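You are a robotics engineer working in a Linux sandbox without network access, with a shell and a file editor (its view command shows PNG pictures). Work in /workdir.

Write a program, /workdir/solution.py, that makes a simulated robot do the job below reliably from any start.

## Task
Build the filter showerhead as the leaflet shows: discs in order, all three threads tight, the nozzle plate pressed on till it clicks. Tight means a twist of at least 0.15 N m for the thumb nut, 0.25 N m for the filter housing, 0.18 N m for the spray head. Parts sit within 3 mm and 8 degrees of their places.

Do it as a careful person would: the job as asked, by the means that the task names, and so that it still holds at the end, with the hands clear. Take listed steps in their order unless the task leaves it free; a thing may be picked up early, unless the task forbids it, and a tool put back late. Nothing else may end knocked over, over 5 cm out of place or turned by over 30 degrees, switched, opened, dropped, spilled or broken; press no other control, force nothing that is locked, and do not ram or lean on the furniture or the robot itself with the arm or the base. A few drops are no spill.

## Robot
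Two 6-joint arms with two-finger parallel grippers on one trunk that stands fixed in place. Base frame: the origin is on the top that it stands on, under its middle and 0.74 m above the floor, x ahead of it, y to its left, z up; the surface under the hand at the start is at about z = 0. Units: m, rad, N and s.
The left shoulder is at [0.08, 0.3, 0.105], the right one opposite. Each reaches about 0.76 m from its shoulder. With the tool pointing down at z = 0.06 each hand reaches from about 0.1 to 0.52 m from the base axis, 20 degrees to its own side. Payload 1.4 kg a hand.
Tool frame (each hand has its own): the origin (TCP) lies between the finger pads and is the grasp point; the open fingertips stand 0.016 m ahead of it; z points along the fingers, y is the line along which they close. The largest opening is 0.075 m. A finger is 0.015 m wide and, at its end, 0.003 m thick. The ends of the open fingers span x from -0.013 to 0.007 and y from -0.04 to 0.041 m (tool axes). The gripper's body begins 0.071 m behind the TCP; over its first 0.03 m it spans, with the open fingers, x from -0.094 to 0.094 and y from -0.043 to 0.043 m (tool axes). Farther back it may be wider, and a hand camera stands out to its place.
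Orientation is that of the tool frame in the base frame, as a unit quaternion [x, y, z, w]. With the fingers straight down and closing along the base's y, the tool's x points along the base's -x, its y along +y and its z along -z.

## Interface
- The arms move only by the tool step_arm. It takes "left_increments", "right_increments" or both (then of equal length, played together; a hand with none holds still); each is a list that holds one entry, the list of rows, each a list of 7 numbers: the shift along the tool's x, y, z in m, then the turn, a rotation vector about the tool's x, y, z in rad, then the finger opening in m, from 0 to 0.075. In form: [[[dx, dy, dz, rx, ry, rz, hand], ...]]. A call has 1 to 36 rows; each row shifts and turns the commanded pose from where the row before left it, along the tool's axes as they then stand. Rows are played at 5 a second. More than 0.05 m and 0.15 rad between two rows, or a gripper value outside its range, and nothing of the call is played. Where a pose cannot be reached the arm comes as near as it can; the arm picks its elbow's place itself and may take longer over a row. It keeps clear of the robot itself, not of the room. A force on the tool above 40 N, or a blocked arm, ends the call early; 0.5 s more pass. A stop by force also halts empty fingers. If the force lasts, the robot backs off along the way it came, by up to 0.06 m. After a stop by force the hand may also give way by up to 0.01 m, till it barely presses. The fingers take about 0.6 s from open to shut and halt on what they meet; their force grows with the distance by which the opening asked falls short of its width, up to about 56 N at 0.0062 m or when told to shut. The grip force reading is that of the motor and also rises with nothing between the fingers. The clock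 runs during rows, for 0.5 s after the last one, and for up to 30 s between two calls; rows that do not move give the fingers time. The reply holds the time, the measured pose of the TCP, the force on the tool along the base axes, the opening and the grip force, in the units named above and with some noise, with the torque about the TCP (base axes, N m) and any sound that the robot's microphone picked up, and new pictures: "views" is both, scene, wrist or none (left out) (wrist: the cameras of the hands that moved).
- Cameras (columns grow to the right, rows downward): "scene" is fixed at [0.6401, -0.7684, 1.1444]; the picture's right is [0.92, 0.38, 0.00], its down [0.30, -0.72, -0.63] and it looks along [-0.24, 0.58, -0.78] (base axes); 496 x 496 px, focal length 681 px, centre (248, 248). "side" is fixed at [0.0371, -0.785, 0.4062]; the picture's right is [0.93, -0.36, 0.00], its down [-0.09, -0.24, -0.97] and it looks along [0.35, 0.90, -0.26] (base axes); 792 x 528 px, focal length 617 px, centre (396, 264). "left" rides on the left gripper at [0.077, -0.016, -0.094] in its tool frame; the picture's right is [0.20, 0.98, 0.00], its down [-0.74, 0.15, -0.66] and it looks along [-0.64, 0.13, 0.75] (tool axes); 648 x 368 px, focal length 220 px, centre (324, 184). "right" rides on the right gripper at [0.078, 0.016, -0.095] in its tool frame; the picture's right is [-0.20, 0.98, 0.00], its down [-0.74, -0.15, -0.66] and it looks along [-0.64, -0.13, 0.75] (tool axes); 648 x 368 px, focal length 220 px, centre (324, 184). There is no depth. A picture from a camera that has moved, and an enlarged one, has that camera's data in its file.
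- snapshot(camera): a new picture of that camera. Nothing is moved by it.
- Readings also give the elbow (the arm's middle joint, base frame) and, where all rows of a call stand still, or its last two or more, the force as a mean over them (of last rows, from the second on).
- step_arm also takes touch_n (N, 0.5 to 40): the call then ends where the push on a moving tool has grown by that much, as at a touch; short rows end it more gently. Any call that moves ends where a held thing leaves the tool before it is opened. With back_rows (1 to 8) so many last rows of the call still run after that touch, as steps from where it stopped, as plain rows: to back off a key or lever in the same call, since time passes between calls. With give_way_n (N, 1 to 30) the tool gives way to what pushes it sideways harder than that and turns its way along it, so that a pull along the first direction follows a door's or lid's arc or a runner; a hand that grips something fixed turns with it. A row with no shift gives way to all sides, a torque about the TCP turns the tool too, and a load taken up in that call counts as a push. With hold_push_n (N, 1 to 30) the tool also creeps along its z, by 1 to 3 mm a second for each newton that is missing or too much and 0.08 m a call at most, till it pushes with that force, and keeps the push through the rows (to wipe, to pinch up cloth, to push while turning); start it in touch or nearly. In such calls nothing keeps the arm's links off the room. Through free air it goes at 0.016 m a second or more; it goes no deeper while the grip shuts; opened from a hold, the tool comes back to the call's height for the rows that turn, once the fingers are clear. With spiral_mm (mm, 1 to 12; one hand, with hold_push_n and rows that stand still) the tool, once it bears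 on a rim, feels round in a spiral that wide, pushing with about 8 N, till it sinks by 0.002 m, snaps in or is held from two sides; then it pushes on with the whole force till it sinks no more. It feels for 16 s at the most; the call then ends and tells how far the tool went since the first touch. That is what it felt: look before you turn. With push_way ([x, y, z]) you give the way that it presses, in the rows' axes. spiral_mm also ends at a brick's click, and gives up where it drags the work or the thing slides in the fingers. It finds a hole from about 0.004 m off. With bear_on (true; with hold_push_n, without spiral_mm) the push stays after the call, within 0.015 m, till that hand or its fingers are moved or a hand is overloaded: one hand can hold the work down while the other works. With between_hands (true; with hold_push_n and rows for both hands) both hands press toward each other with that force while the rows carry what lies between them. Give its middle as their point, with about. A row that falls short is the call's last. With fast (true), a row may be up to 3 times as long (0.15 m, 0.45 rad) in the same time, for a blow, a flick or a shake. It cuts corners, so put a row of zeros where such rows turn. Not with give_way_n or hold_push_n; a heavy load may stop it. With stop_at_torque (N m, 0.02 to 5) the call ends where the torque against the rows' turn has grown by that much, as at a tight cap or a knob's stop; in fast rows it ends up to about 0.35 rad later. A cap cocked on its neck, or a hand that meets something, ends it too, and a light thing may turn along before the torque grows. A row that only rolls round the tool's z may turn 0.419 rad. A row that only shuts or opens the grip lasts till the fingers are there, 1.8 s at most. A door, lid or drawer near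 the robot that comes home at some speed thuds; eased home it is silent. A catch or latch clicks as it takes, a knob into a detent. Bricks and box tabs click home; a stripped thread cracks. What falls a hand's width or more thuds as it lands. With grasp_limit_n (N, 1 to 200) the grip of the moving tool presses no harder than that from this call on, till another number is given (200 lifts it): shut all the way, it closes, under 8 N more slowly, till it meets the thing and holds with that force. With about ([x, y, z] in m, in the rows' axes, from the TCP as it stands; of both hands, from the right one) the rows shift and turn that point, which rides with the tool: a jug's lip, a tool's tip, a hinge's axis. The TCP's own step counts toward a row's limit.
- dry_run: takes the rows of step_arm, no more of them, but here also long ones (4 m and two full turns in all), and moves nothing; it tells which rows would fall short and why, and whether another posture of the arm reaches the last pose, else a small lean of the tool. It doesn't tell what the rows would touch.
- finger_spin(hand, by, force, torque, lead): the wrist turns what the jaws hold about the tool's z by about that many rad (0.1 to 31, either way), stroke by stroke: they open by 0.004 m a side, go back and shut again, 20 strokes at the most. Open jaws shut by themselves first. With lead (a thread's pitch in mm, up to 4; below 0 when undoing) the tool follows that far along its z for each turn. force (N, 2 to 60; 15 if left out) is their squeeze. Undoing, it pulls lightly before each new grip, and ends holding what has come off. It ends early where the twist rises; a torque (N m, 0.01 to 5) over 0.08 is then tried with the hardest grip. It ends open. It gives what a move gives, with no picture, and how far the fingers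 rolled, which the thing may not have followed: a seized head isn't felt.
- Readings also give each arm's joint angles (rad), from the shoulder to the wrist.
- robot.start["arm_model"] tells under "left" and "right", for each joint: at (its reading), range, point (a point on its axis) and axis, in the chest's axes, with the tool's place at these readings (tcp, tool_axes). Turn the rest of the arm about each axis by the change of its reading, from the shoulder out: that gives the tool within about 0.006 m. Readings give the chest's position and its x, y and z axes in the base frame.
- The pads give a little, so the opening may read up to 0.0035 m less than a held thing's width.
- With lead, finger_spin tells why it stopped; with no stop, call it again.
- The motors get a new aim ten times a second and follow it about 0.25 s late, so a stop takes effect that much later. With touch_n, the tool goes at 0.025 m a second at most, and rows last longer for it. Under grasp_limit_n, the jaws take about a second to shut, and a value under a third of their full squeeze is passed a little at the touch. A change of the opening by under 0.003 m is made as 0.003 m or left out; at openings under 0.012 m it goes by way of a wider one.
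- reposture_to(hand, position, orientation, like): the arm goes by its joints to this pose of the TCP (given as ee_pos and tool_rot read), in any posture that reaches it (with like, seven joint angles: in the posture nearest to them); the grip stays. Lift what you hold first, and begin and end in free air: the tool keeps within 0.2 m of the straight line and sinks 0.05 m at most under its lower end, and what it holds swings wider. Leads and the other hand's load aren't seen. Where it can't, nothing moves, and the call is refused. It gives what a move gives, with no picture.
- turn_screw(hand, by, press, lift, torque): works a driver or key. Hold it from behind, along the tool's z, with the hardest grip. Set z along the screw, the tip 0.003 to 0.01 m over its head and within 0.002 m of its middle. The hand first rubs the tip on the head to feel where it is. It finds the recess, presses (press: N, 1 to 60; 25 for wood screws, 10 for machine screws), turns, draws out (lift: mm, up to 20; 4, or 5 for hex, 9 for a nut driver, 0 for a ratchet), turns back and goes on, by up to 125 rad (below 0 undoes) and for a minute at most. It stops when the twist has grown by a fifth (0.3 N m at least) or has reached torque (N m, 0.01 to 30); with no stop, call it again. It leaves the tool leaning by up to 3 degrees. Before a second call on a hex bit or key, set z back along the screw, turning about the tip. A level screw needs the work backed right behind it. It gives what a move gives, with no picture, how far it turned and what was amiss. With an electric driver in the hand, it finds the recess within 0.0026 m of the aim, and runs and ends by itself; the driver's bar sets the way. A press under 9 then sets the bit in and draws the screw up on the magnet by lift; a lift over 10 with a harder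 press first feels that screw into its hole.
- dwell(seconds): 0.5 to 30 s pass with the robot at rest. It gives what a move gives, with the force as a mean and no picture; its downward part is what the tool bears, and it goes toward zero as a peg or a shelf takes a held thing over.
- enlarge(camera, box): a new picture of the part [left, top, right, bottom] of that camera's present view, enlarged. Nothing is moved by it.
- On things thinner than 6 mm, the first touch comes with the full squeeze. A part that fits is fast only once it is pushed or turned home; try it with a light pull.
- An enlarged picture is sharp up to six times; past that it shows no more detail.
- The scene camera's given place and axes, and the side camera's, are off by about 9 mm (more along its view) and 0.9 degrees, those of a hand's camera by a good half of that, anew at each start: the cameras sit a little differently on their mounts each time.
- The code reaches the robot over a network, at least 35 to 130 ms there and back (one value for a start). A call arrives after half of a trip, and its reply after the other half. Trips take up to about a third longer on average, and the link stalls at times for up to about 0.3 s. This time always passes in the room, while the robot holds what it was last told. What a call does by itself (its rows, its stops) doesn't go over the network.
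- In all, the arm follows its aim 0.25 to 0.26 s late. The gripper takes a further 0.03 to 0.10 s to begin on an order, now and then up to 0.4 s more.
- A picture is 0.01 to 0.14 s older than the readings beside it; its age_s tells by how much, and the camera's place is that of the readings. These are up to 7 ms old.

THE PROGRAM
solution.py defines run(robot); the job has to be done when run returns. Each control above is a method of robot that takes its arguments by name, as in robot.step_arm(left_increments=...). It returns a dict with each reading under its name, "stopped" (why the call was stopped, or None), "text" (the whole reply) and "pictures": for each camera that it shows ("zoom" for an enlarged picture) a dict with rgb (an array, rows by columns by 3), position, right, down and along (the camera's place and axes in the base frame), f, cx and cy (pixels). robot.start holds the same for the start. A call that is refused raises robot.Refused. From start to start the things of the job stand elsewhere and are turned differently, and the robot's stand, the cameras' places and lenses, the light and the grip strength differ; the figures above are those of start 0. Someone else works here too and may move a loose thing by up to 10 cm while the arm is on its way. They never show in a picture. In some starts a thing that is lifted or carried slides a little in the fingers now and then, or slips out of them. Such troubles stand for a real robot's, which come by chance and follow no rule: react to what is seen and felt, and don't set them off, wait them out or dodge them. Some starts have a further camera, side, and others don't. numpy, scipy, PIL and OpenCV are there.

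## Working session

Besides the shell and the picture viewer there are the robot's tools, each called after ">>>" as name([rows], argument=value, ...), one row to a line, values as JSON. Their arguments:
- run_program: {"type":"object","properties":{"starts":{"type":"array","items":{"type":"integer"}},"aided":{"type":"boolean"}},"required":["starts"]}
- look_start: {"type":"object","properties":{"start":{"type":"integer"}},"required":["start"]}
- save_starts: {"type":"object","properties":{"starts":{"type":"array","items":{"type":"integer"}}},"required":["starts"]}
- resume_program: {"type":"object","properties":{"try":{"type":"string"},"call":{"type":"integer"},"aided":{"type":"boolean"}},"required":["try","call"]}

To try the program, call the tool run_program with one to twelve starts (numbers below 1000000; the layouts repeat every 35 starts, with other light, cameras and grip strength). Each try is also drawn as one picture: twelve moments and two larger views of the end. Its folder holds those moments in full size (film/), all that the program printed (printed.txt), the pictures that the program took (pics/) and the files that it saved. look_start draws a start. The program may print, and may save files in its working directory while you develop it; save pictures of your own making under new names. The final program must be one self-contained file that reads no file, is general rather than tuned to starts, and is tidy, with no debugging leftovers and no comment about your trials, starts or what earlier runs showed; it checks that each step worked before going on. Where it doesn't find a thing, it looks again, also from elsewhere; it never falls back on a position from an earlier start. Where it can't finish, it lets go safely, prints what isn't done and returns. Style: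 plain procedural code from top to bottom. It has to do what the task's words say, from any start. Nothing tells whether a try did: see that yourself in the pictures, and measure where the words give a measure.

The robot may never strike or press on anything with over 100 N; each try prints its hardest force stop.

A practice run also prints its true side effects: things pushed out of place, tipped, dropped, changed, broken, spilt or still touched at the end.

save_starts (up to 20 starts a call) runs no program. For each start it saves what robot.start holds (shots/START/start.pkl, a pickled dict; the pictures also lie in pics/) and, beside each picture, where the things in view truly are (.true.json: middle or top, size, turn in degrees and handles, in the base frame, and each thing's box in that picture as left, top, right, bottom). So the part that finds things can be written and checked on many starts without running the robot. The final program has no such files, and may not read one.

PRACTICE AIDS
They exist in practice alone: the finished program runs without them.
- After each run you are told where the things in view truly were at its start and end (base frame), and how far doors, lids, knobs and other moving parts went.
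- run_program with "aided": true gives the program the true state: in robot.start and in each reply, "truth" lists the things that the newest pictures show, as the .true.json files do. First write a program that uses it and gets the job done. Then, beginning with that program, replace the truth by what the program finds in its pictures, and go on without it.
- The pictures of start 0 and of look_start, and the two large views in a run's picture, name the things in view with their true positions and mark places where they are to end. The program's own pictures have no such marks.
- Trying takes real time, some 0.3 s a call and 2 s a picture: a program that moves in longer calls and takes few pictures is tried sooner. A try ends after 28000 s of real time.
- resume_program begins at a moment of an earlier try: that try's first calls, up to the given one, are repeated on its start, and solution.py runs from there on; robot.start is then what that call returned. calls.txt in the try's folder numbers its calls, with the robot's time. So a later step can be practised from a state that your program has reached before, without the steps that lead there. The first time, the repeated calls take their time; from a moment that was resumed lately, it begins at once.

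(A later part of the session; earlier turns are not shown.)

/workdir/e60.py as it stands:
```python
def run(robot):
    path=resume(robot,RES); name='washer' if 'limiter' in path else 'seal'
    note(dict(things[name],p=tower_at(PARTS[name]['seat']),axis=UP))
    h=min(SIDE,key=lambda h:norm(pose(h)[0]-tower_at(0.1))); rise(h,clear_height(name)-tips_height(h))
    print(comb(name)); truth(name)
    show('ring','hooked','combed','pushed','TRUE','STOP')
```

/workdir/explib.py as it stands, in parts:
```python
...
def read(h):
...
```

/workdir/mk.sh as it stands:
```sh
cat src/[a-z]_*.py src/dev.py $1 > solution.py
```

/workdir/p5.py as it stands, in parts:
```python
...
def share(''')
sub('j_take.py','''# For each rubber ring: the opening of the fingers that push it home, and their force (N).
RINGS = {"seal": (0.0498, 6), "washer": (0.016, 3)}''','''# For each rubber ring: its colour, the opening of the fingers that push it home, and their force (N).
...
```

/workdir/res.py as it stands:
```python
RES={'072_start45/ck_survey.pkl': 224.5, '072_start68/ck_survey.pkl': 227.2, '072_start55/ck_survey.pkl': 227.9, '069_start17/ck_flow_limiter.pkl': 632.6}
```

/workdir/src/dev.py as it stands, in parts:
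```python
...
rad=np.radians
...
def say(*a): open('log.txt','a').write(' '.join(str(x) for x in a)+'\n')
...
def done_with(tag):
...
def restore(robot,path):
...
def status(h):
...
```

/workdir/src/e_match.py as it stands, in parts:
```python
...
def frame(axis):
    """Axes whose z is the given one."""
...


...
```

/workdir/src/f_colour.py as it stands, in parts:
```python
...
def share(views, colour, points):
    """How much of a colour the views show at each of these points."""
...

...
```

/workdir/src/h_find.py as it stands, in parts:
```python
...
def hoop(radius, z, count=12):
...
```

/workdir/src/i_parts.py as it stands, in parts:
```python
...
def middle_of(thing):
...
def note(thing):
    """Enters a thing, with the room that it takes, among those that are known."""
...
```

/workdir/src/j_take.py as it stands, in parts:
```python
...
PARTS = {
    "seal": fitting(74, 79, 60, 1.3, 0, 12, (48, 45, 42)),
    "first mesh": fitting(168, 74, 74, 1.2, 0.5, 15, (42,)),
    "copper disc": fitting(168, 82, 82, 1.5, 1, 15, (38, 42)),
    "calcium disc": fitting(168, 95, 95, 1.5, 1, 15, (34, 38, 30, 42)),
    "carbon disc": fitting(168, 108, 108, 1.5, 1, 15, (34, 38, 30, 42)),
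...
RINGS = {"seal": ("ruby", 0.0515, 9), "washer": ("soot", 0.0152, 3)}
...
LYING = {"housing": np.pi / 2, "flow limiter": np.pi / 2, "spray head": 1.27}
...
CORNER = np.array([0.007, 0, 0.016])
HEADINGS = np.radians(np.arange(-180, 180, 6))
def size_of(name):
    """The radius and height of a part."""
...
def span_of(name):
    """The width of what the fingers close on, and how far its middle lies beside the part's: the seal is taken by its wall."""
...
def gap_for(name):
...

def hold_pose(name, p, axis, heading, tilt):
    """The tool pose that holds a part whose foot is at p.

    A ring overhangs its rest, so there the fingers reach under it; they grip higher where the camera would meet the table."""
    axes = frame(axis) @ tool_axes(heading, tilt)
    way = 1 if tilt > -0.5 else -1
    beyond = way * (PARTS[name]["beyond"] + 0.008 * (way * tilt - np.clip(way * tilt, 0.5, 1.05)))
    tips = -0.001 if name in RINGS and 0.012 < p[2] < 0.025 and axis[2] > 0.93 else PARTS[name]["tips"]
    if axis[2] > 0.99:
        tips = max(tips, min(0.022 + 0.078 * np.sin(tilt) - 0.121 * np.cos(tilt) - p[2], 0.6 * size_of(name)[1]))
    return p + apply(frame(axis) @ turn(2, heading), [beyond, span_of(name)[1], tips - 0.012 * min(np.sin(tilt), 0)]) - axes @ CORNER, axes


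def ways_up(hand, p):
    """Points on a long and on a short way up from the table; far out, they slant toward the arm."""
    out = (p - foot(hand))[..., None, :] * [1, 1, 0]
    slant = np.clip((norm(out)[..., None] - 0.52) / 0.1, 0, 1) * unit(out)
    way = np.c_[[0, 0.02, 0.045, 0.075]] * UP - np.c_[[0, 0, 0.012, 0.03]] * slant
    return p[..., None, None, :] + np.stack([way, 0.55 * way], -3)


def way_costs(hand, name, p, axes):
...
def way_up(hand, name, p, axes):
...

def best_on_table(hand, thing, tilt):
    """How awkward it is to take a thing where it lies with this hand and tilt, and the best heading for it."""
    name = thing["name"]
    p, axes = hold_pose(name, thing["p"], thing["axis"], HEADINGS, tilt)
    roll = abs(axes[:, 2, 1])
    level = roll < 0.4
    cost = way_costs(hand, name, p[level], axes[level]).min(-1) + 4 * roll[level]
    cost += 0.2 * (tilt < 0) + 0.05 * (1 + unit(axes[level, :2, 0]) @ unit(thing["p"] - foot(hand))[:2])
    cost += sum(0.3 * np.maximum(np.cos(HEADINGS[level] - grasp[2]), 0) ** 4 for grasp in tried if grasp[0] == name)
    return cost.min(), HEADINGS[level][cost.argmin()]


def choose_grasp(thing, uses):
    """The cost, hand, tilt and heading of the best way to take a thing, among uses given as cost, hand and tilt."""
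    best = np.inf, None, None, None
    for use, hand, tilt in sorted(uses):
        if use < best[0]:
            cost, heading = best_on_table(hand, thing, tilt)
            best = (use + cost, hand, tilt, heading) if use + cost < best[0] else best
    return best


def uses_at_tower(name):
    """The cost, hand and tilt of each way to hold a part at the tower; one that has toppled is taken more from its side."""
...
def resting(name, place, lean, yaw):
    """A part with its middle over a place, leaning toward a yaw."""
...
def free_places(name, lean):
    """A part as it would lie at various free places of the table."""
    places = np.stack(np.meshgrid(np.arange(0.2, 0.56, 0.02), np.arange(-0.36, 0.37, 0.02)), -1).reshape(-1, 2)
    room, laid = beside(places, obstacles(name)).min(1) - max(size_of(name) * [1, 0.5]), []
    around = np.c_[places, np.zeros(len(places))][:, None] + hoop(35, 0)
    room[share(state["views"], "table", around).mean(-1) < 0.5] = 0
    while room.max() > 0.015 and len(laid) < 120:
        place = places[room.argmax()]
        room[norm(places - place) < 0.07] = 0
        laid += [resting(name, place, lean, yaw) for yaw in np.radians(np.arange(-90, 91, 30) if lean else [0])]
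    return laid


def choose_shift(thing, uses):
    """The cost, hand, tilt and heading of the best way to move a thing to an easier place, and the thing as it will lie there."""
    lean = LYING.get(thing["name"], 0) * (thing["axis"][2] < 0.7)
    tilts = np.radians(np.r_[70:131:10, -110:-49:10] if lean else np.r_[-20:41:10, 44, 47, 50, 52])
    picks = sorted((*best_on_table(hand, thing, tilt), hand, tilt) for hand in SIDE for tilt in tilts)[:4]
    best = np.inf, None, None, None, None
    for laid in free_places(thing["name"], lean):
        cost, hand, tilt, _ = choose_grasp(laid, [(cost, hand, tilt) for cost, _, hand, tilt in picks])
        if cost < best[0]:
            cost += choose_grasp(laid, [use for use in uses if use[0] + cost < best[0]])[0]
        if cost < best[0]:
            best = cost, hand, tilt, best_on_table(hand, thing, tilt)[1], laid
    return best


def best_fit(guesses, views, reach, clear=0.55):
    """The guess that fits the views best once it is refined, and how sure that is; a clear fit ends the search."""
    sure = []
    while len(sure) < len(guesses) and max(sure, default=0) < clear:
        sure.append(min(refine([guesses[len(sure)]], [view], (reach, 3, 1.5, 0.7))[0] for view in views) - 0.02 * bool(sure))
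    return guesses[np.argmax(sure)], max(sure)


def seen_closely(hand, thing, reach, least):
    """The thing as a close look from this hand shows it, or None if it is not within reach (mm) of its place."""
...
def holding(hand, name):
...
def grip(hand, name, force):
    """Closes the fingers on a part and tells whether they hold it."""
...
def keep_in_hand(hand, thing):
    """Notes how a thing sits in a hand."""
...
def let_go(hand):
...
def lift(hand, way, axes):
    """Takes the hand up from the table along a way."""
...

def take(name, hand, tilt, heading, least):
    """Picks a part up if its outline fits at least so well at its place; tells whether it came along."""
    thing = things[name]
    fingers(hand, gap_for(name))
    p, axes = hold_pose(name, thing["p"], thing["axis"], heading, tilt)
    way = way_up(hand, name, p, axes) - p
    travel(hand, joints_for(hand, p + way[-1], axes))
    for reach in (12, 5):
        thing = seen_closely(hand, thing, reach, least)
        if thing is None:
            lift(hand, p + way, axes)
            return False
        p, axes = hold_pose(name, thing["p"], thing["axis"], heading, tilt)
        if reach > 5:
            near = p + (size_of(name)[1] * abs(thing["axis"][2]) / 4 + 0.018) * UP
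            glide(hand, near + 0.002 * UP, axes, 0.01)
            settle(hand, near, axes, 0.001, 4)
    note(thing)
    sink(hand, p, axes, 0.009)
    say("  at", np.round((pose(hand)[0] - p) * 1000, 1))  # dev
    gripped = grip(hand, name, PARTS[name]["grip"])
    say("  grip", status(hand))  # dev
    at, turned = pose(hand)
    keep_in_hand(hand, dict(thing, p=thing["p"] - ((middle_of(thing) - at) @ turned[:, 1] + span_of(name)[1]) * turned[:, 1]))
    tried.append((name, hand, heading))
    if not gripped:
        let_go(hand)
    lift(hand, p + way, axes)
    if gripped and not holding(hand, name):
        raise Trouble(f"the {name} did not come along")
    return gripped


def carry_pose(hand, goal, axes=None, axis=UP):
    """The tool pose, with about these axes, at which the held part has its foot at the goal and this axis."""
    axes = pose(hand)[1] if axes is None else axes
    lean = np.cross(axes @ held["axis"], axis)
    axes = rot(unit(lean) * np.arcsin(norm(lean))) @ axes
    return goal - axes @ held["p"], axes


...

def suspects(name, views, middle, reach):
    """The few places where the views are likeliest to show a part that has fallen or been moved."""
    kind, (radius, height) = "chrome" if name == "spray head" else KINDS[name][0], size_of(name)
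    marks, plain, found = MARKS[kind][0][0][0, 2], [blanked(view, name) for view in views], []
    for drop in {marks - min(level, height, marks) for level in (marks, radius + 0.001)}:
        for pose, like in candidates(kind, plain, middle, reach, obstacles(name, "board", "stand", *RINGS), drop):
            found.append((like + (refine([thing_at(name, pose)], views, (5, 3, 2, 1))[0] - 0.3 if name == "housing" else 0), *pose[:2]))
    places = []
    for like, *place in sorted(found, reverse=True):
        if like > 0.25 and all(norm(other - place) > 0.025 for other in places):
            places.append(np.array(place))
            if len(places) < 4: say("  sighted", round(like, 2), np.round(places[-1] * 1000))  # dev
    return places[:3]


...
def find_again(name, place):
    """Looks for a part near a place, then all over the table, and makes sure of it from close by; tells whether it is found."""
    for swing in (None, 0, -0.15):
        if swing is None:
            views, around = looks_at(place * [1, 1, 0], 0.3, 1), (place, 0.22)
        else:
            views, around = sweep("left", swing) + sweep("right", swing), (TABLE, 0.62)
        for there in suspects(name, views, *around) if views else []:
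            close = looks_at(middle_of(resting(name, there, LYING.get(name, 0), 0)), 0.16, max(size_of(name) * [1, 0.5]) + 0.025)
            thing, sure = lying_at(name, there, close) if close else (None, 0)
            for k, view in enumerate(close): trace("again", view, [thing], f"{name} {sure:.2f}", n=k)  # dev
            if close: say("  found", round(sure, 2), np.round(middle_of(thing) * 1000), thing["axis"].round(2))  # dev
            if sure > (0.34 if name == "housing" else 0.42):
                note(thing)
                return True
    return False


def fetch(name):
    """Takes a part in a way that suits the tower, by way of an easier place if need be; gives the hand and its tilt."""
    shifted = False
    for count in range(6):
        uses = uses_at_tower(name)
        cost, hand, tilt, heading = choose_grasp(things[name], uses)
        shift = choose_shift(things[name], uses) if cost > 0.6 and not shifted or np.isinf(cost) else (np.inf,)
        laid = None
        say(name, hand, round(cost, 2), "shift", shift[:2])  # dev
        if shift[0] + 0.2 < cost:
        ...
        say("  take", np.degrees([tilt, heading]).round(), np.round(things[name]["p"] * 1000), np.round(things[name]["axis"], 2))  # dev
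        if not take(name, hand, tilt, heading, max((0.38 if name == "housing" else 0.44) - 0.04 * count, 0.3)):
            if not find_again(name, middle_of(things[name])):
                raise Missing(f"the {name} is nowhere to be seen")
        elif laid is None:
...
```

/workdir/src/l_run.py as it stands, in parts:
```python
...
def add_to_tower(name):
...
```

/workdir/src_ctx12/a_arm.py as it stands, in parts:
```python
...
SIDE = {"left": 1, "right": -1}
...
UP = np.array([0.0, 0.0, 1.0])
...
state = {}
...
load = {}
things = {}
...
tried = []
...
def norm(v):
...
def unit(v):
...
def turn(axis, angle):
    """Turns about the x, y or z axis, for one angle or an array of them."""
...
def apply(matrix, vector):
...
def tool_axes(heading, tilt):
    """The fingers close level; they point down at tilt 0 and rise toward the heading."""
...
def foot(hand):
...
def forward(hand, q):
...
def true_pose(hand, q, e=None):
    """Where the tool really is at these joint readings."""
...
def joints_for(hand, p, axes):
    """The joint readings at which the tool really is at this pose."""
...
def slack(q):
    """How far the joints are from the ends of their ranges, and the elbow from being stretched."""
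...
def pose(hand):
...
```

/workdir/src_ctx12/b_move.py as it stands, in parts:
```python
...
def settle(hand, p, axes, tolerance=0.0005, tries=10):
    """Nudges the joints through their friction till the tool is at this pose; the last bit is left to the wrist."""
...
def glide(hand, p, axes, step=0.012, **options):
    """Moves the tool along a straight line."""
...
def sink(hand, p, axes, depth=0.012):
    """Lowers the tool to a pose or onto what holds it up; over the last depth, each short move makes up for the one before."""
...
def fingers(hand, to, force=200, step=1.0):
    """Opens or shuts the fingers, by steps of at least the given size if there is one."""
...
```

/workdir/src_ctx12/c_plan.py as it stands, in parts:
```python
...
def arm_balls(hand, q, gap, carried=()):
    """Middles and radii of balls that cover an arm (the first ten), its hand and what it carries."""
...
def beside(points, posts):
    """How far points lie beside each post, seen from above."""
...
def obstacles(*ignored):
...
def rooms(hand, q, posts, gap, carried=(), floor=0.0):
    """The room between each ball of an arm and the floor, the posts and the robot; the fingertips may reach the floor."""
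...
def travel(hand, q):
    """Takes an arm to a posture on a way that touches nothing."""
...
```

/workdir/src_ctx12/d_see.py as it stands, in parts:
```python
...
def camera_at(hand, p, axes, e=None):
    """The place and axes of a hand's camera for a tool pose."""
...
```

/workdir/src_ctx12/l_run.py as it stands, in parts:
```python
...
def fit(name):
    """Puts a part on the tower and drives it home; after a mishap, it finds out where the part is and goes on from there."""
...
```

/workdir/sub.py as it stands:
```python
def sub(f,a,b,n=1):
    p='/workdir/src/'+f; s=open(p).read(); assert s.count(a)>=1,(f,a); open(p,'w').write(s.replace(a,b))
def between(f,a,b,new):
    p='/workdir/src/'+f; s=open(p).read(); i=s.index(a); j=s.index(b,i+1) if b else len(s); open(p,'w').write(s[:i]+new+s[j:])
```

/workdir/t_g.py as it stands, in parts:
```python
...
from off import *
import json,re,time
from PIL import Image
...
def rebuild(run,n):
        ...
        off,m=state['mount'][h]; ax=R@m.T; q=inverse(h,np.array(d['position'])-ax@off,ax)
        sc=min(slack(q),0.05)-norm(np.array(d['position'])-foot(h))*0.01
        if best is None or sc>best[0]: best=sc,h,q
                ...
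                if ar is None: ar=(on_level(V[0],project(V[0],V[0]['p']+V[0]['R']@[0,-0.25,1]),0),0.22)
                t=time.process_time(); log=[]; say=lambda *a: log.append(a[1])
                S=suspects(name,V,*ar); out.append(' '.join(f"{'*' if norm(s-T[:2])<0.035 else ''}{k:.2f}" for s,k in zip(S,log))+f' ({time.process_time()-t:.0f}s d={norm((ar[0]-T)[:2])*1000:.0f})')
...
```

```bash
cd /workdir && python - <<'EOF'
s=open('t_g.py').read()
s=s.replace("say=lambda *a: log.append(a[1])","off_.say=lambda *a: log.append(a[1])").replace("import json","import off as off_\nimport json")
s=s.replace("sc=min(slack(q),0.05)-norm(np.array(d['position'])-foot(h))*0.01","sc=-abs(true_pose(h,q)[1][2,1])-10*norm(forward(h,q)[0]+ax@off-d['position'])")
open('t_g.py','w').write(s)
EOF
(python t_g.py 071_start10 071_start14 072_start48 > a.txt 2>&1 &  python t_g.py 071_start15 071_start9 072_start55 069_start7 > b.txt 2>&1; wait); cat a.txt b.txt | tr -d "'" | cut -c1-150
```

```text
start10 flow limiter [149, 213, 7] 90 | *0.69 (2s d=29)
start10 spray head [213, -9, 31] 180 | 0.48 0.39 0.37 (2s d=585)
start10 thumb nut [433, 166, 7] 0 | *0.75 (2s d=5)
start10 washer [188, 46, 3] 180 |  (0s d=336)
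start10 first mesh [625, 185, 4] 0 | *0.69 (1s d=137)
start10 nozzle plate [111, 151, 7] 0 | *0.91 0.41 (1s d=12)
start10 flow limiter [458, 380, 7] 90 | 0.81 (2s d=35)
start10 seal [79, -46, 11] 180 | *0.84 (1s d=57)
start10 copper disc [436, -90, 7] 0 | 0.63 (1s d=461)
start14 flow limiter [470, -6, 10] 180 | *0.73 (2s d=46)
start14 spray head [237, 41, 31] 0 | 0.91 0.61 (2s d=378)
start14 thumb nut [37, -45, 13] 90 | 0.61 (1s d=528)
start14 first mesh [424, 372, 21] 90 | 0.32 0.28 (2s d=367)
start14 nozzle plate [456, -195, 7] 0 | *0.87 (1s d=6)
start14 spray head [176, 148, 24] 73 | *0.76 0.60 0.56 (2s d=44) | *0.77 0.73 0.70 (4s d=200)
start14 seal [288, -163, 20] 0 | *0.95 (1s d=5)
start14 copper disc [522, 290, 7] 180 | 0.59 0.25 (2s d=319)
start48 carbon disc [448, 162, 7] 0 | *0.63 (2s d=62)
start15 flow limiter [429, -151, 7] 90 | *0.81 (2s d=21)
start15 spray head [38, 112, 24] 73 | 0.38 0.37 0.35 (2s d=926)
start15 thumb nut [505, 40, 13] 90 |  (2s d=79)
start15 first mesh [248, -3, 4] 0 | *0.88 (1s d=33)
start15 nozzle plate [349, -51, 11] 170 | 0.66 (1s d=107)
start15 flow limiter [191, -174, 7] 90 | *0.74 (2s d=23)
start15 copper disc [509, 176, 7] 0 | *0.74 (1s d=15)
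_start9 flow limiter [406, -91, 7] 90 | *0.78 (2s d=18)
_start9 spray head [213, 122, 39] 152 | 0.76 0.72 (2s d=559)
_start9 thumb nut [275, 426, 7] 0 | *0.77 (2s d=2)
_start9 washer [295, -128, 8] 147 |  (0s d=254)
_start9 first mesh [501, 259, 4] 0 | *0.74 (1s d=178)
_start9 nozzle plate [538, -240, 7] 0 | *0.81 (1s d=102)
_start9 flow limiter [193, 358, 7] 90 | *0.82 (2s d=4)
_start9 seal [340, -117, 20] 0 | *0.84 (1s d=8)
_start9 copper disc [391, 279, 7] 0 | *0.63 *0.26 (2s d=134)
start55 housing [305, 210, 29] 90 | *1.33 0.77 0.66 (3s d=72)
start55 spray head [241, -357, 24] 73 | 0.54 0.54 *0.51 (2s d=26) | *0.91 0.63 (4s d=421)
_start7 housing [410, -199, 29] 90 | *1.18 0.68 0.62 (3s d=136) | 0.52 0.47 0.44 (10s d=256)
```

```bash
cd /workdir && sed -n '/checkpoint flow/,/checkpoint washer/p' runs/072_start43/log.txt | cut -c1-170 | head -12; sed -n '1208,1218p' runs/072_start43/calls.txt | tr '\n' ';'; echo; grep -h -B2 "40 N" runs/05[2-4]*/log.txt runs/069*/log.txt runs/07[0-2]*/log.txt | cut -c1-90 | grep -v "^--" | head -50
```

```text
== checkpoint flow limiter call 1207 t 1917.1 cpu 129 MB 485 wall 78299
washer left 0.44 shift (inf,)
  take [ 30. -60.] [168.  -1.  14.] [-0.17  0.32  0.93]
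  look 1211 washer 0.82 [ 1.3  1.3 -0.8] [-0.3   0.47  0.83]
  look 1214 washer 0.82 [ 1.9 -1.7  0.3] [-0.3   0.47  0.83]
STOP 1216 stopped in row 1 (left hand): the force on the tool passed its limit at 44 N (the readings are from after the stop); the commanded pose is now the mea
  at [-3.1 -0.4 16.9]
  grip n1220 F [0.4 0.1 1.4] w 0.0 g 30.8
  sighted None 1.35 [170.   1.  14.]
  found 0.69 [169.   1.  15.] [-0.36  0.42  0.83]
washer right 0.34 shift (inf,)
  take [ 46. 132.] [170.  -0.  13.] [-0.36  0.42  0.83]
1208 1920.7 s step_arm;1209 1921.7 s step_arm;1210 1926.3 s step_arm;1211 1926.4 s enlarge;1212 1928.5 s step_arm;1213 1929.9 s step_arm;1214 1930.0 s enlarge;1215 1931.5 s step_arm;1216 1932.5 s step_arm;1217 1933.3 s reposture_to;1218 1934.1 s reposture_to;
  stroke -101.0 0.07 155.3 152.8 0.0249
  stroke 8.0 -0.05 155.0 146.3 0.0419
STOP 780 stopped in row 2 (left hand): the force on the tool passed its limit at 40 N (the
```

```bash
cd /workdir && cat > t.py <<'EOF'
from off import *
restore(None,'072_start43/ck_flow_limiter.pkl')
v=pickle.load(open('runs/072_start43/views/1214_look.pkl','rb')); th=v['objs'][0]
for t in (things['washer'],th):
    p,ax=hold_pose('washer',t['p'],t['axis'],rad(-60),rad(30)); q=joints_for('left',p+0.0169*UP*(t is th),ax)
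    r,tips=rooms('left',q,obstacles('washer'),gap_for('washer')); m,ra=arm_balls('left',q,gap_for('washer'))
    print(q,np.degrees(np.arcsin(ax[2])))
    for k in np.argsort(r)[:5]: print(k,(r[k]*1000).round(1),(m[k]*1000).round(),ra[k])
print({n:(t['p']*1000).round() for n,t in things.items() if n not in built and 'p' in t},things['board']['yaw'])
EOF
python t.py; ls runs/072_start43/film | head -20 | tr '\n' ' '
```

```text
[-1.3209 -0.3061  2.6949 -0.219  -0.1454 -0.2346] [-51.3043  -0.1129 -38.6955]
27 4.0 [151.  -9.  20.] 0.005
10 6.6 [184.   9.  20.] 0.005
28 8.8 [154. -14.  27.] 0.005
22 11.2 [183.  16.  25.] 0.006
39 11.3 [145.  -4.  25.] 0.006
[-1.3715 -0.4224  2.8662 -0.4868 -0.2245 -0.1344] [-63.325    4.0681 -26.3139]
59 -2.6 [ 92. 120.  13.] 0.016
27 18.3 [153.  -7.  36.] 0.005
39 24.5 [146.  -1.  40.] 0.006
10 25.7 [186.   9.  39.] 0.005
28 26.3 [154. -11.  45.] 0.005
{'leaflet': array([730., 103.,   0.]), 'board': array([198.,  20.,   0.]), 'stand': array([386., 106.,   0.]), 'spray head': array([ 388., -225.,    0.]), 'nozzle plate': array([524., -87.,   0.]), 'washer': array([168.,  -1.,  14.])} 3.942578834522054
00_0s.png 01_56s.png 02_162s.png 03_262s.png 04_399s.png 05_615s.png 06_845s.png 07_1158s.png 08_1429s.png 09_1759s.png 10_2055s.png 11_2510s.png 
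```

```bash
cd /workdir && cat > ed.py <<'EOF'
from sub import *
between('j_take.py','def hold_pose(','def ways_up(','''def hold_pose(name, p, axis, heading, tilt):
    """The tool pose that holds a part whose foot is at p; a tilt of over half a turn comes at it from its foot.

    A ring overhangs its rest, so there the fingers reach under it; they grip higher where the camera would meet the table."""
    tips = -0.001 if name in RINGS and 0.012 < p[2] < 0.025 and axis[2] > 0.93 else PARTS[name]["tips"]
    if tilt > np.pi:
        p, axis, tilt, tips = p + size_of(name)[1] * axis, -axis, tilt - np.pi, 0.006
    if axis[2] > 0.99:
        tips = max(tips, min(0.022 + 0.078 * np.sin(tilt) - 0.121 * np.cos(tilt) - p[2], 0.6 * size_of(name)[1]))
    axes, way = frame(axis) @ tool_axes(heading, tilt), 1 if tilt > -0.5 else -1
    beyond = way * (PARTS[name]["beyond"] + 0.008 * (way * tilt - np.clip(way * tilt, 0.5, 1.05)))
    return p + apply(frame(axis) @ turn(2, heading), [beyond, span_of(name)[1], tips - 0.012 * min(np.sin(tilt), 0)]) - axes @ CORNER, axes


''')
between('j_take.py','def best_on_table(','def choose_grasp(','''def out_of_sight(thing, eyes):
    """From which of these places other things hide a thing."""
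    posts, sight = obstacles(thing["name"], "board"), eyes + np.linspace(0.1, 0.9, 9)[:, None, None] * (middle_of(thing) - eyes)
    return ((beside(sight, posts) < 0.008) & (sight[..., 2:] < posts[:, 3] + 0.003)).any((0, 2))


def best_on_table(hand, thing, tilt):
    """How awkward it is to take a thing where it lies with this hand and tilt, and the best heading for it."""
    name = thing["name"]
    p, axes = hold_pose(name, thing["p"], thing["axis"], HEADINGS, tilt)
    level = abs(axes[:, 2, 1]) < 0.4
    p, axes, headings = p[level], axes[level], HEADINGS[level]
    cost = way_costs(hand, name, p, axes).min(-1) + 4 * abs(axes[:, 2, 1]) + 0.4 * out_of_sight(thing, camera_at(hand, p + 0.02 * UP, axes)[0])
    cost += 0.2 * (tilt < 0) + 0.05 * (1 + unit(axes[:, :2, 0]) @ unit(thing["p"] - foot(hand))[:2])
    cost += sum(0.3 * np.maximum(np.cos(headings - heading), 0) ** 4 for part, heading in tried if part == name)
    return cost.min(), headings[cost.argmin()]


''')
between('j_take.py','def take(','def carry_pose(','''def take(name, hand, tilt, heading, least):
    """Picks a part up if its outline fits at least so well at its place and the hand has room; tells whether it came along."""
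    fingers(hand, gap_for(name))
    p, axes = hold_pose(name, things[name]["p"], things[name]["axis"], heading, tilt)
    way = way_up(hand, name, p, axes) - p
    travel(hand, joints_for(hand, p + way[-1], axes))
    for reach in (12, 5):
        thing = seen_closely(hand, things[name], reach, least)
        if thing:
            note(thing)
        if not thing or np.isinf(way_costs(hand, name, *hold_pose(name, thing["p"], thing["axis"], heading, tilt)).min()):
            lift(hand, p + way, axes)
            return False
        p, axes = hold_pose(name, thing["p"], thing["axis"], heading, tilt)
        if reach > 5:
            near = p + (size_of(name)[1] * abs(thing["axis"][2]) / 4 + 0.018) * UP
            glide(hand, near + 0.002 * UP, axes, 0.01)
            settle(hand, near, axes, 0.001, 4)
    sink(hand, p, axes, 0.009)
    say("  at", np.round((pose(hand)[0] - p) * 1000, 1))  # dev
    gripped = grip(hand, name, PARTS[name]["grip"])
    say("  grip", status(hand))  # dev
    at, turned = pose(hand)
    keep_in_hand(hand, dict(thing, p=thing["p"] - ((middle_of(thing) - at) @ turned[:, 1] + span_of(name)[1]) * turned[:, 1]))
    if not gripped:
        let_go(hand)
    lift(hand, p + way, axes)
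    if gripped and not holding(hand, name):
        let_go(hand)
    return len(load[hand]) > 0


''')
sub('j_take.py','''0.04 * count, 0.3)):
''','''0.04 * count, 0.3)):
            tried.append((name, heading))
''')
EOF
python ed.py && cat > t.py <<'EOF'
from off import *
import time
restore(None,'072_start43/ck_washer.pkl')
rs=np.random.RandomState(0)
for lean in (1.27,np.pi):
  for k in range(8):
    while True:
        pl=np.array([rs.uniform(0.12,0.6),rs.uniform(-0.45,0.45)])
        if beside(pl,obstacles('spray head')).min()>0.04: break
    note(resting('spray head',pl,lean,rs.rand()*6.28)); t=time.process_time()
    U=uses_at_tower('spray head'); g=choose_grasp(things['spray head'],U); s=choose_shift(things['spray head'],U) if g[0]>0.6 else (np.inf,None,0,0,None)
    print(round(lean,2),(pl*1000).round(),round(g[0],2),g[1],g[2] and np.degrees(g[2]).round(),'shift',round(s[0],2),s[1],s[2] and np.degrees(s[2]).round(),s[4] and (s[4]['p']*1000).round(),round(time.process_time()-t))
EOF
python t.py
```

```text
1.27 [330. 353.] inf None None shift 0.26 left 120.0 [ 300. -170.   15.] 4
1.27 [304. 263.] inf None None shift 2.74 left -80.0 [ 365. -106.   15.] 2
1.27 [393. 383.] inf None None shift 0.75 left 110.0 [ 300. -170.   15.] 3
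1.27 [ 162. -432.] 0.71 right 82.0 shift 0.84 right 90.0 [ 280. -310.   15.] 2
1.27 [494. 333.] inf None None shift 0.28 left 120.0 [ 300. -170.   15.] 3
1.27 [ 319. -212.] 0.39 right 66.0 shift inf None 0 None 0
1.27 [129. 106.] inf None None shift 0.3 left 120.0 [ 300. -170.   15.] 3
1.27 [416. 399.] inf None None shift 2.85 left -80.0 [ 365. -106.   15.] 2
3.14 [293. -57.] inf None None shift inf None None None 0
3.14 [149. 150.] inf None None shift inf None None None 0
3.14 [ 221. -334.] inf None None shift inf None None None 0
3.14 [331. 440.] inf None None shift inf None None None 0
3.14 [ 220. -305.] inf None None shift inf None None None 0
3.14 [ 237. -307.] inf None None shift inf None None None 0
3.14 [ 214. -118.] inf None None shift inf None None None 0
3.14 [167. 304.] inf None None shift inf None None None 0
```

```bash
cd /workdir && cat > ed.py <<'EOF'
from sub import *
between('j_take.py','def choose_shift(','def best_fit(','''def choose_shift(thing, uses):
    """The cost, hand, tilt and heading of the best way to move a thing to an easier place, and the thing as it will lie there.

    One that stands on its top is tipped just far enough to settle on its side."""
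    lean, tilts = 0, np.r_[-20:41:10, 44, 47, 50, 52]
    if thing["name"] in LYING and thing["axis"][2] < 0.7:
        lean, tilts = (1.78, [224, 227, 230]) if thing["axis"][2] < -0.7 else (LYING[thing["name"]], np.r_[60:131:10, -110:-39:10])
    picks = sorted((*best_on_table(hand, thing, tilt), hand, tilt) for hand in SIDE for tilt in np.radians(tilts))[:4]
    best = np.inf, None, None, None, None
    for laid in free_places(thing["name"], lean):
        cost, hand, tilt, _ = choose_grasp(laid, [(cost, hand, tilt) for cost, _, hand, tilt in picks])
        if cost < best[0]:
            cost += min(choose_grasp(laid, [use for use in uses if use[0] + cost < best[0]])[0], 3)
        if cost < best[0]:
            best = cost, hand, tilt, best_on_table(hand, thing, tilt)[1], laid
    return best


''')
sub('j_take.py','''len(laid) < 120:''','''len(laid) < 200:''')
sub('j_take.py','np.arange(-90, 91, 30) if lean','np.arange(0, 360, 30) if lean')
EOF
python ed.py; sed -i 's/s\[4\] and (s\[4\]\[.p.\]\*1000).round(),/s[4] and (s[4]["p"]*1000).round(),s[4] and s[4]["axis"].round(1),s[4] and round(choose_grasp(s[4],U)[0],2),/' t.py; python t.py
```

```text
1.27 [330. 353.] inf None None shift 0.26 left 120.0 [ 300. -170.   15.] [-0.  -1.   0.3] 0.09 4
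1.27 [304. 263.] inf None None shift 1.57 left -40.0 [ 355. -166.   15.] [-0.5  0.8  0.3] 0.26 4
1.27 [393. 383.] inf None None shift 0.75 left 110.0 [ 300. -170.   15.] [-0.  -1.   0.3] 0.09 3
1.27 [ 162. -432.] 0.71 right 82.0 shift 0.84 right 90.0 [ 280. -310.   15.] [0.  1.  0.3] 0.08 2
1.27 [494. 333.] inf None None shift 0.28 left 120.0 [ 300. -170.   15.] [-0.  -1.   0.3] 0.09 3
1.27 [ 319. -212.] 0.39 right 66.0 shift inf None 0 None None None 0
1.27 [129. 106.] inf None None shift 0.3 left 120.0 [ 300. -170.   15.] [-0.  -1.   0.3] 0.09 3
1.27 [416. 399.] inf None None shift 1.57 left -40.0 [ 355. -166.   15.] [-0.5  0.8  0.3] 0.26 4
3.14 [293. -57.] inf None None shift 0.56 right 227.0 [ 300. -230.   39.] [ 0.   1.  -0.2] 0.29 3
3.14 [149. 150.] inf None None shift 0.56 right 227.0 [ 300. -230.   39.] [ 0.   1.  -0.2] 0.29 3
3.14 [ 221. -334.] inf None None shift 0.58 right 227.0 [ 300. -230.   39.] [ 0.   1.  -0.2] 0.29 2
3.14 [331. 440.] inf None None shift 2.97 left 230.0 [ 310. -140.   39.] [ 1.   0.  -0.2] 0.89 2
3.14 [ 220. -305.] inf None None shift 0.58 right 227.0 [ 300. -230.   39.] [ 0.   1.  -0.2] 0.29 2
3.14 [ 237. -307.] inf None None shift 0.58 right 227.0 [ 300. -230.   39.] [ 0.   1.  -0.2] 0.29 2
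3.14 [ 214. -118.] inf None None shift 0.57 right 227.0 [ 300. -230.   39.] [ 0.   1.  -0.2] 0.29 3
3.14 [167. 304.] inf None None shift inf None None None None None 0
```

```bash
cd /workdir && cat > ed.py <<'EOF'
from sub import *
sub('j_take.py','''room[share(state["views"], "table", around).mean(-1) < 0.5] = 0''','''room[share(state["views"], "odd", around).mean(-1) > 0.45] = 0''')
sub('j_take.py','room[norm(places - place) < 0.07] = 0','room[norm(places - place) < (0.09 if lean else 0.07)] = 0')
sub('j_take.py','''def suspects(name, views, middle, reach):
    """The few places where the views are likeliest to show a part that has fallen or been moved."""''','''def suspects(name, views, middle, reach, cleared):
    """The few places, other than the cleared ones, where the views are likeliest to show a part that has fallen or been moved."""''')
sub('j_take.py','for other in places):','for other in places + cleared):')
sub('j_take.py','''    for swing in (None, 0, -0.15):
        if swing is None:''','''    places = []
    for swing in (None, 0, -0.15):
        if swing is None:''')
sub('j_take.py','''        for there in suspects(name, views, *around) if views else []:
''','''        places = suspects(name, views, *around, places) if views else []
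        for there in places:
''')
EOF
python ed.py; cat >> t.py <<'EOF'
places = np.stack(np.meshgrid(np.arange(0.2, 0.56, 0.04), np.arange(-0.36, 0.37, 0.04)), -1)
print((share(state["views"], "odd", np.c_[places.reshape(-1,2), np.zeros(places.size//2)][:, None] + hoop(35, 0)).mean(-1).reshape(places.shape[:2]).T*10).astype(int))
EOF
python t.py
```

```text
1.27 [330. 353.] inf None None shift 0.26 left 120.0 [ 300. -170.   15.] [-0.  -1.   0.3] 0.09 5
1.27 [304. 263.] inf None None shift 1.51 left -40.0 [ 366. -115.   15.] [-0.8  0.5  0.3] 0.25 4
1.27 [393. 383.] inf None None shift 0.75 left 110.0 [ 300. -170.   15.] [-0.  -1.   0.3] 0.09 4
1.27 [ 162. -432.] 0.71 right 82.0 shift 0.85 right 90.0 [ 260. -330.   15.] [0.  1.  0.3] 0.08 2
1.27 [494. 333.] inf None None shift 0.28 left 120.0 [ 300. -170.   15.] [-0.  -1.   0.3] 0.09 3
1.27 [ 319. -212.] 0.39 right 66.0 shift inf None 0 None None None 0
1.27 [129. 106.] inf None None shift 0.3 left 120.0 [ 300. -170.   15.] [-0.  -1.   0.3] 0.09 4
1.27 [416. 399.] inf None None shift 1.51 left -40.0 [ 366. -115.   15.] [-0.8  0.5  0.3] 0.25 4
3.14 [293. -57.] inf None None shift 0.56 right 227.0 [ 300. -230.   39.] [ 0.   1.  -0.2] 0.29 3
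3.14 [149. 150.] inf None None shift 0.56 right 227.0 [ 300. -230.   39.] [ 0.   1.  -0.2] 0.29 3
3.14 [ 221. -334.] inf None None shift 0.58 right 227.0 [ 300. -230.   39.] [ 0.   1.  -0.2] 0.29 2
3.14 [331. 440.] inf None None shift 2.14 left 227.0 [ 310. -100.   39.] [ 1.   0.  -0.2] 1.02 2
3.14 [ 220. -305.] inf None None shift 0.58 right 227.0 [ 300. -230.   39.] [ 0.   1.  -0.2] 0.29 2
3.14 [ 237. -307.] inf None None shift 0.58 right 227.0 [ 300. -230.   39.] [ 0.   1.  -0.2] 0.29 2
3.14 [ 214. -118.] inf None None shift 0.57 right 227.0 [ 300. -230.   39.] [ 0.   1.  -0.2] 0.29 3
3.14 [167. 304.] inf None None shift inf None None None None None 0
[[0 0 0 0 0 0 0 1 2 2 2 1 1 0 0 0 0 0 0]
 [0 0 0 0 0 0 0 0 1 1 2 1 0 0 0 0 0 0 0]
 [0 0 0 0 0 0 0 0 0 1 2 1 0 0 0 0 0 0 0]
 [0 0 0 0 0 0 0 0 0 0 1 2 1 0 0 0 0 0 0]
 [0 0 0 0 0 0 0 0 0 0 3 3 1 1 0 0 0 0 0]
 [0 0 0 0 0 0 0 0 0 0 3 4 3 1 1 0 0 0 0]
 [0 0 1 0 0 0 0 0 0 1 2 2 3 1 0 0 1 0 0]
 [0 0 0 0 0 0 0 0 1 1 0 1 1 1 0 1 0 0 0]
 [0 0 0 0 0 0 0 0 0 1 2 1 1 0 1 0 0 0 0]]
```

```bash
cd /workdir && sed -i "s/rise(h,clear_height(name)-tips_height(h))$/rise(h,clear_height(name)-tips_height(h)); fingers(h,WIDE)/" e60.py && sh mk.sh "res.py e60.py" && python -c "import solution"
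```

```text
(no output)
```

>>> resume_program(try="069_start17", call=347, aided=true)

```text
start 17: the program ran to its end; ended at 671 s after 34 calls; force stops 0; side effects: none; picture: runs/075_start17/film.png
truly, at the start (base frame, m): housing seal middle [0.34, -0.215, 0.02], turned -90.0 degrees; mesh screen middle [0.511, 0.171, 0.004], turned 130.0 degrees; copper filter disc middle [0.511, 0.045, 0.007], turned -20.0 degrees; calcium filter disc middle [0.263, 0.111, 0.007], turned 51.0 degrees; carbon filter disc middle [0.513, -0.033, 0.007], turned 51.0 degrees; clay filter disc middle [0.391, 0.17, 0.007], turned -76.0 degrees; zeolite filter disc middle [0.458, 0.268, 0.007], turned -1.0 degrees; mesh screen middle [0.211, 0.324, 0.004], turned -85.0 degrees; flow limiter middle [0.459, -0.363, 0.01], turned -134.0 degrees; rubber washer middle [0.352, -0.28, 0.016], turned -95.0 degrees; thumb nut middle [0.416, 0.059, 0.007], turned -62.0 degrees; filter housing middle [0.551, -0.188, 0.029], turned 170.0 degrees; spray head middle [0.273, -0.013, 0.031], turned -75.0 degrees; nozzle plate middle [0.223, -0.393, 0.007], turned 36.0 degrees; leaflet middle [0.713, 0.202, 0.133], turned -89.0 degrees
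truly, at the end (base frame, m): housing seal middle [0.34, -0.215, 0.02], turned -90.0 degrees; mesh screen middle [0.511, 0.171, 0.004], turned 130.0 degrees; copper filter disc middle [0.511, 0.045, 0.007], turned -20.0 degrees; calcium filter disc middle [0.263, 0.111, 0.007], turned 51.0 degrees; carbon filter disc middle [0.513, -0.033, 0.007], turned 51.0 degrees; clay filter disc middle [0.391, 0.17, 0.007], turned -76.0 degrees; zeolite filter disc middle [0.458, 0.268, 0.007], turned -1.0 degrees; mesh screen middle [0.211, 0.324, 0.004], turned -85.0 degrees; flow limiter middle [0.409, -0.05, 0.195], turned -87.0 degrees; rubber washer middle [0.409, -0.05, 0.199], turned -53.0 degrees; thumb nut middle [0.416, 0.059, 0.007], turned -62.0 degrees; filter housing middle [0.41, -0.05, 0.131], turned -132.0 degrees; spray head middle [0.273, -0.013, 0.031], turned -75.0 degrees; nozzle plate middle [0.223, -0.393, 0.007], turned 36.0 degrees; leaflet middle [0.713, 0.202, 0.133], turned -89.0 degrees
True
  ring 318 r 35 0.87 high 8.9 [ 0.4 -0.1] [-22.  16.]
  combed 201.5 far 4.4 top 207.7 shift 0 [ 0.2 -0.1]
  pushed 3 [200.7] n334 F [-0.1 -0.5  1.6] w 0.0148 g 0.1
  ring 339 r 36 0.90 high -0.3 [-0.7  0.1] [0. 1.]
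  TRUE washer [409 -50 199] tilt 0 yaw -53.0 size [0.021, 0.02, 0.005]
```

>>> resume_program(try="072_start68", call=102, aided=true)

```text
start 68: the program ran to its end; ended at 271 s after 33 calls; force stops 0; side effects: none; picture: runs/076_start68/film.png
truly, at the start (base frame, m): housing seal middle [0.236, 0.033, 0.02], turned -88.0 degrees; mesh screen middle [0.149, 0.189, 0.004], turned -104.0 degrees; copper filter disc middle [0.282, 0.461, 0.007], turned -18.0 degrees; calcium filter disc middle [0.26, 0.342, 0.007], turned 160.0 degrees; carbon filter disc middle [0.175, 0.273, 0.007], turned -153.0 degrees; clay filter disc middle [0.182, 0.534, 0.007], turned 155.0 degrees; zeolite filter disc middle [0.261, 0.546, 0.007], turned 178.0 degrees; mesh screen middle [0.4, 0.044, 0.004], turned 0.0 degrees; flow limiter middle [0.478, 0.113, 0.01], turned -89.0 degrees; rubber washer middle [0.251, -0.032, 0.016], turned -92.0 degrees; thumb nut middle [0.392, 0.129, 0.007], turned 49.0 degrees; filter housing middle [0.533, -0.115, 0.029], turned -68.0 degrees; spray head middle [0.385, -0.097, 0.031], turned 160.0 degrees; nozzle plate middle [0.307, -0.217, 0.007], turned 107.0 degrees; leaflet middle [0.568, 0.391, 0.133], turned -92.0 degrees; masking tape middle [0.63, -0.36, 0.013], turned -95.0 degrees
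truly, at the end (base frame, m): housing seal middle [0.31, 0.2, 0.063], turned -104.0 degrees; mesh screen middle [0.149, 0.189, 0.004], turned -104.0 degrees; copper filter disc middle [0.282, 0.461, 0.007], turned -18.0 degrees; calcium filter disc middle [0.26, 0.342, 0.007], turned 160.0 degrees; carbon filter disc middle [0.175, 0.273, 0.007], turned -153.0 degrees; clay filter disc middle [0.182, 0.534, 0.007], turned 155.0 degrees; zeolite filter disc middle [0.261, 0.546, 0.007], turned 178.0 degrees; mesh screen middle [0.4, 0.044, 0.004], turned 0.0 degrees; flow limiter middle [0.478, 0.113, 0.01], turned -89.0 degrees; rubber washer middle [0.251, -0.032, 0.016], turned -92.0 degrees; thumb nut middle [0.392, 0.129, 0.007], turned 49.0 degrees; filter housing middle [0.533, -0.115, 0.029], turned -68.0 degrees; spray head middle [0.385, -0.097, 0.031], turned 160.0 degrees; nozzle plate middle [0.307, -0.217, 0.007], turned 107.0 degrees; leaflet middle [0.568, 0.391, 0.133], turned -92.0 degrees
True
  ring 64 l -24 0.93 high 25.5 [6.2 9.7] [21. 30.]
  hooked 6.5 21.1 75.1 n84 F [ 0.6 -0.2 -0.1] w 0.0521 g 0.0
  ring 87 l -24 0.95 high 0.8 [-1.2  0.2] [-0. -0.]
  TRUE seal [310 200  63] tilt 0 yaw -104.0 size [0.059, 0.059, 0.005]
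```

```bash
cd /workdir && sed -n '1,11p' x2.py > x3.py && cat > e61.py <<'EOF'
def assemble():
    rs=np.random.RandomState(int(abs(things['housing']['p'][0])*1e6))
    for name in PARTS:
        if name not in built:
            state['drop_in']=int(rs.choice([4,5,6])) if name in DROPS else None
            fit(name); add_to_tower(name); done_with(name)
DROPS=['spray head']
EOF
sh mk.sh "x3.py e61.py" && python -c "import solution" && cat summ.py
```

```text
import sys,re,glob
for d in sorted(glob.glob(f'/workdir/runs/{sys.argv[1]}_start*'),key=lambda d:int(d.split('start')[1])):
    if len(sys.argv)>2 and d.split('start')[1] not in sys.argv[2:]: continue
    L=open(d+'/log.txt').read().split('\n'); out=[]; ev=[]; seg=[]
    for l in L:
        seg.append(l)
        if l.startswith(('STOP','SLIP','TROUBLE','  TRUE','  sighted','  found','NOTE')) and 'torque' not in l: ev.append(re.sub(r'stopped in |\(the readings.*|; the commanded.*','',l)[:130])
        if 'heard' in l: ev.append(l[:60])
        if l.startswith('== check'):
            m=re.match(r'== checkpoint (.*) call (\d+) t ([\d.]+)',l); c=lambda k:sum(x.startswith(k) for x in seg)
            out.append(f"{m[1][:5]}@{m[2]}"+''.join(f' {t}{c(k)}' for t,k,n in (('T','  take',1),('A','  off',2),('S','  sunk',1),('C','  combed',0),('K','  stroke',0)) if c(k)>n)); seg=[]; t=m[3]
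    print('##',d.split('/')[-1],'t',t,open(d+'/printed.txt').read().strip()[:100]); print('  '+' | '.join(out))
    for e in ev: print('    ',e)
```

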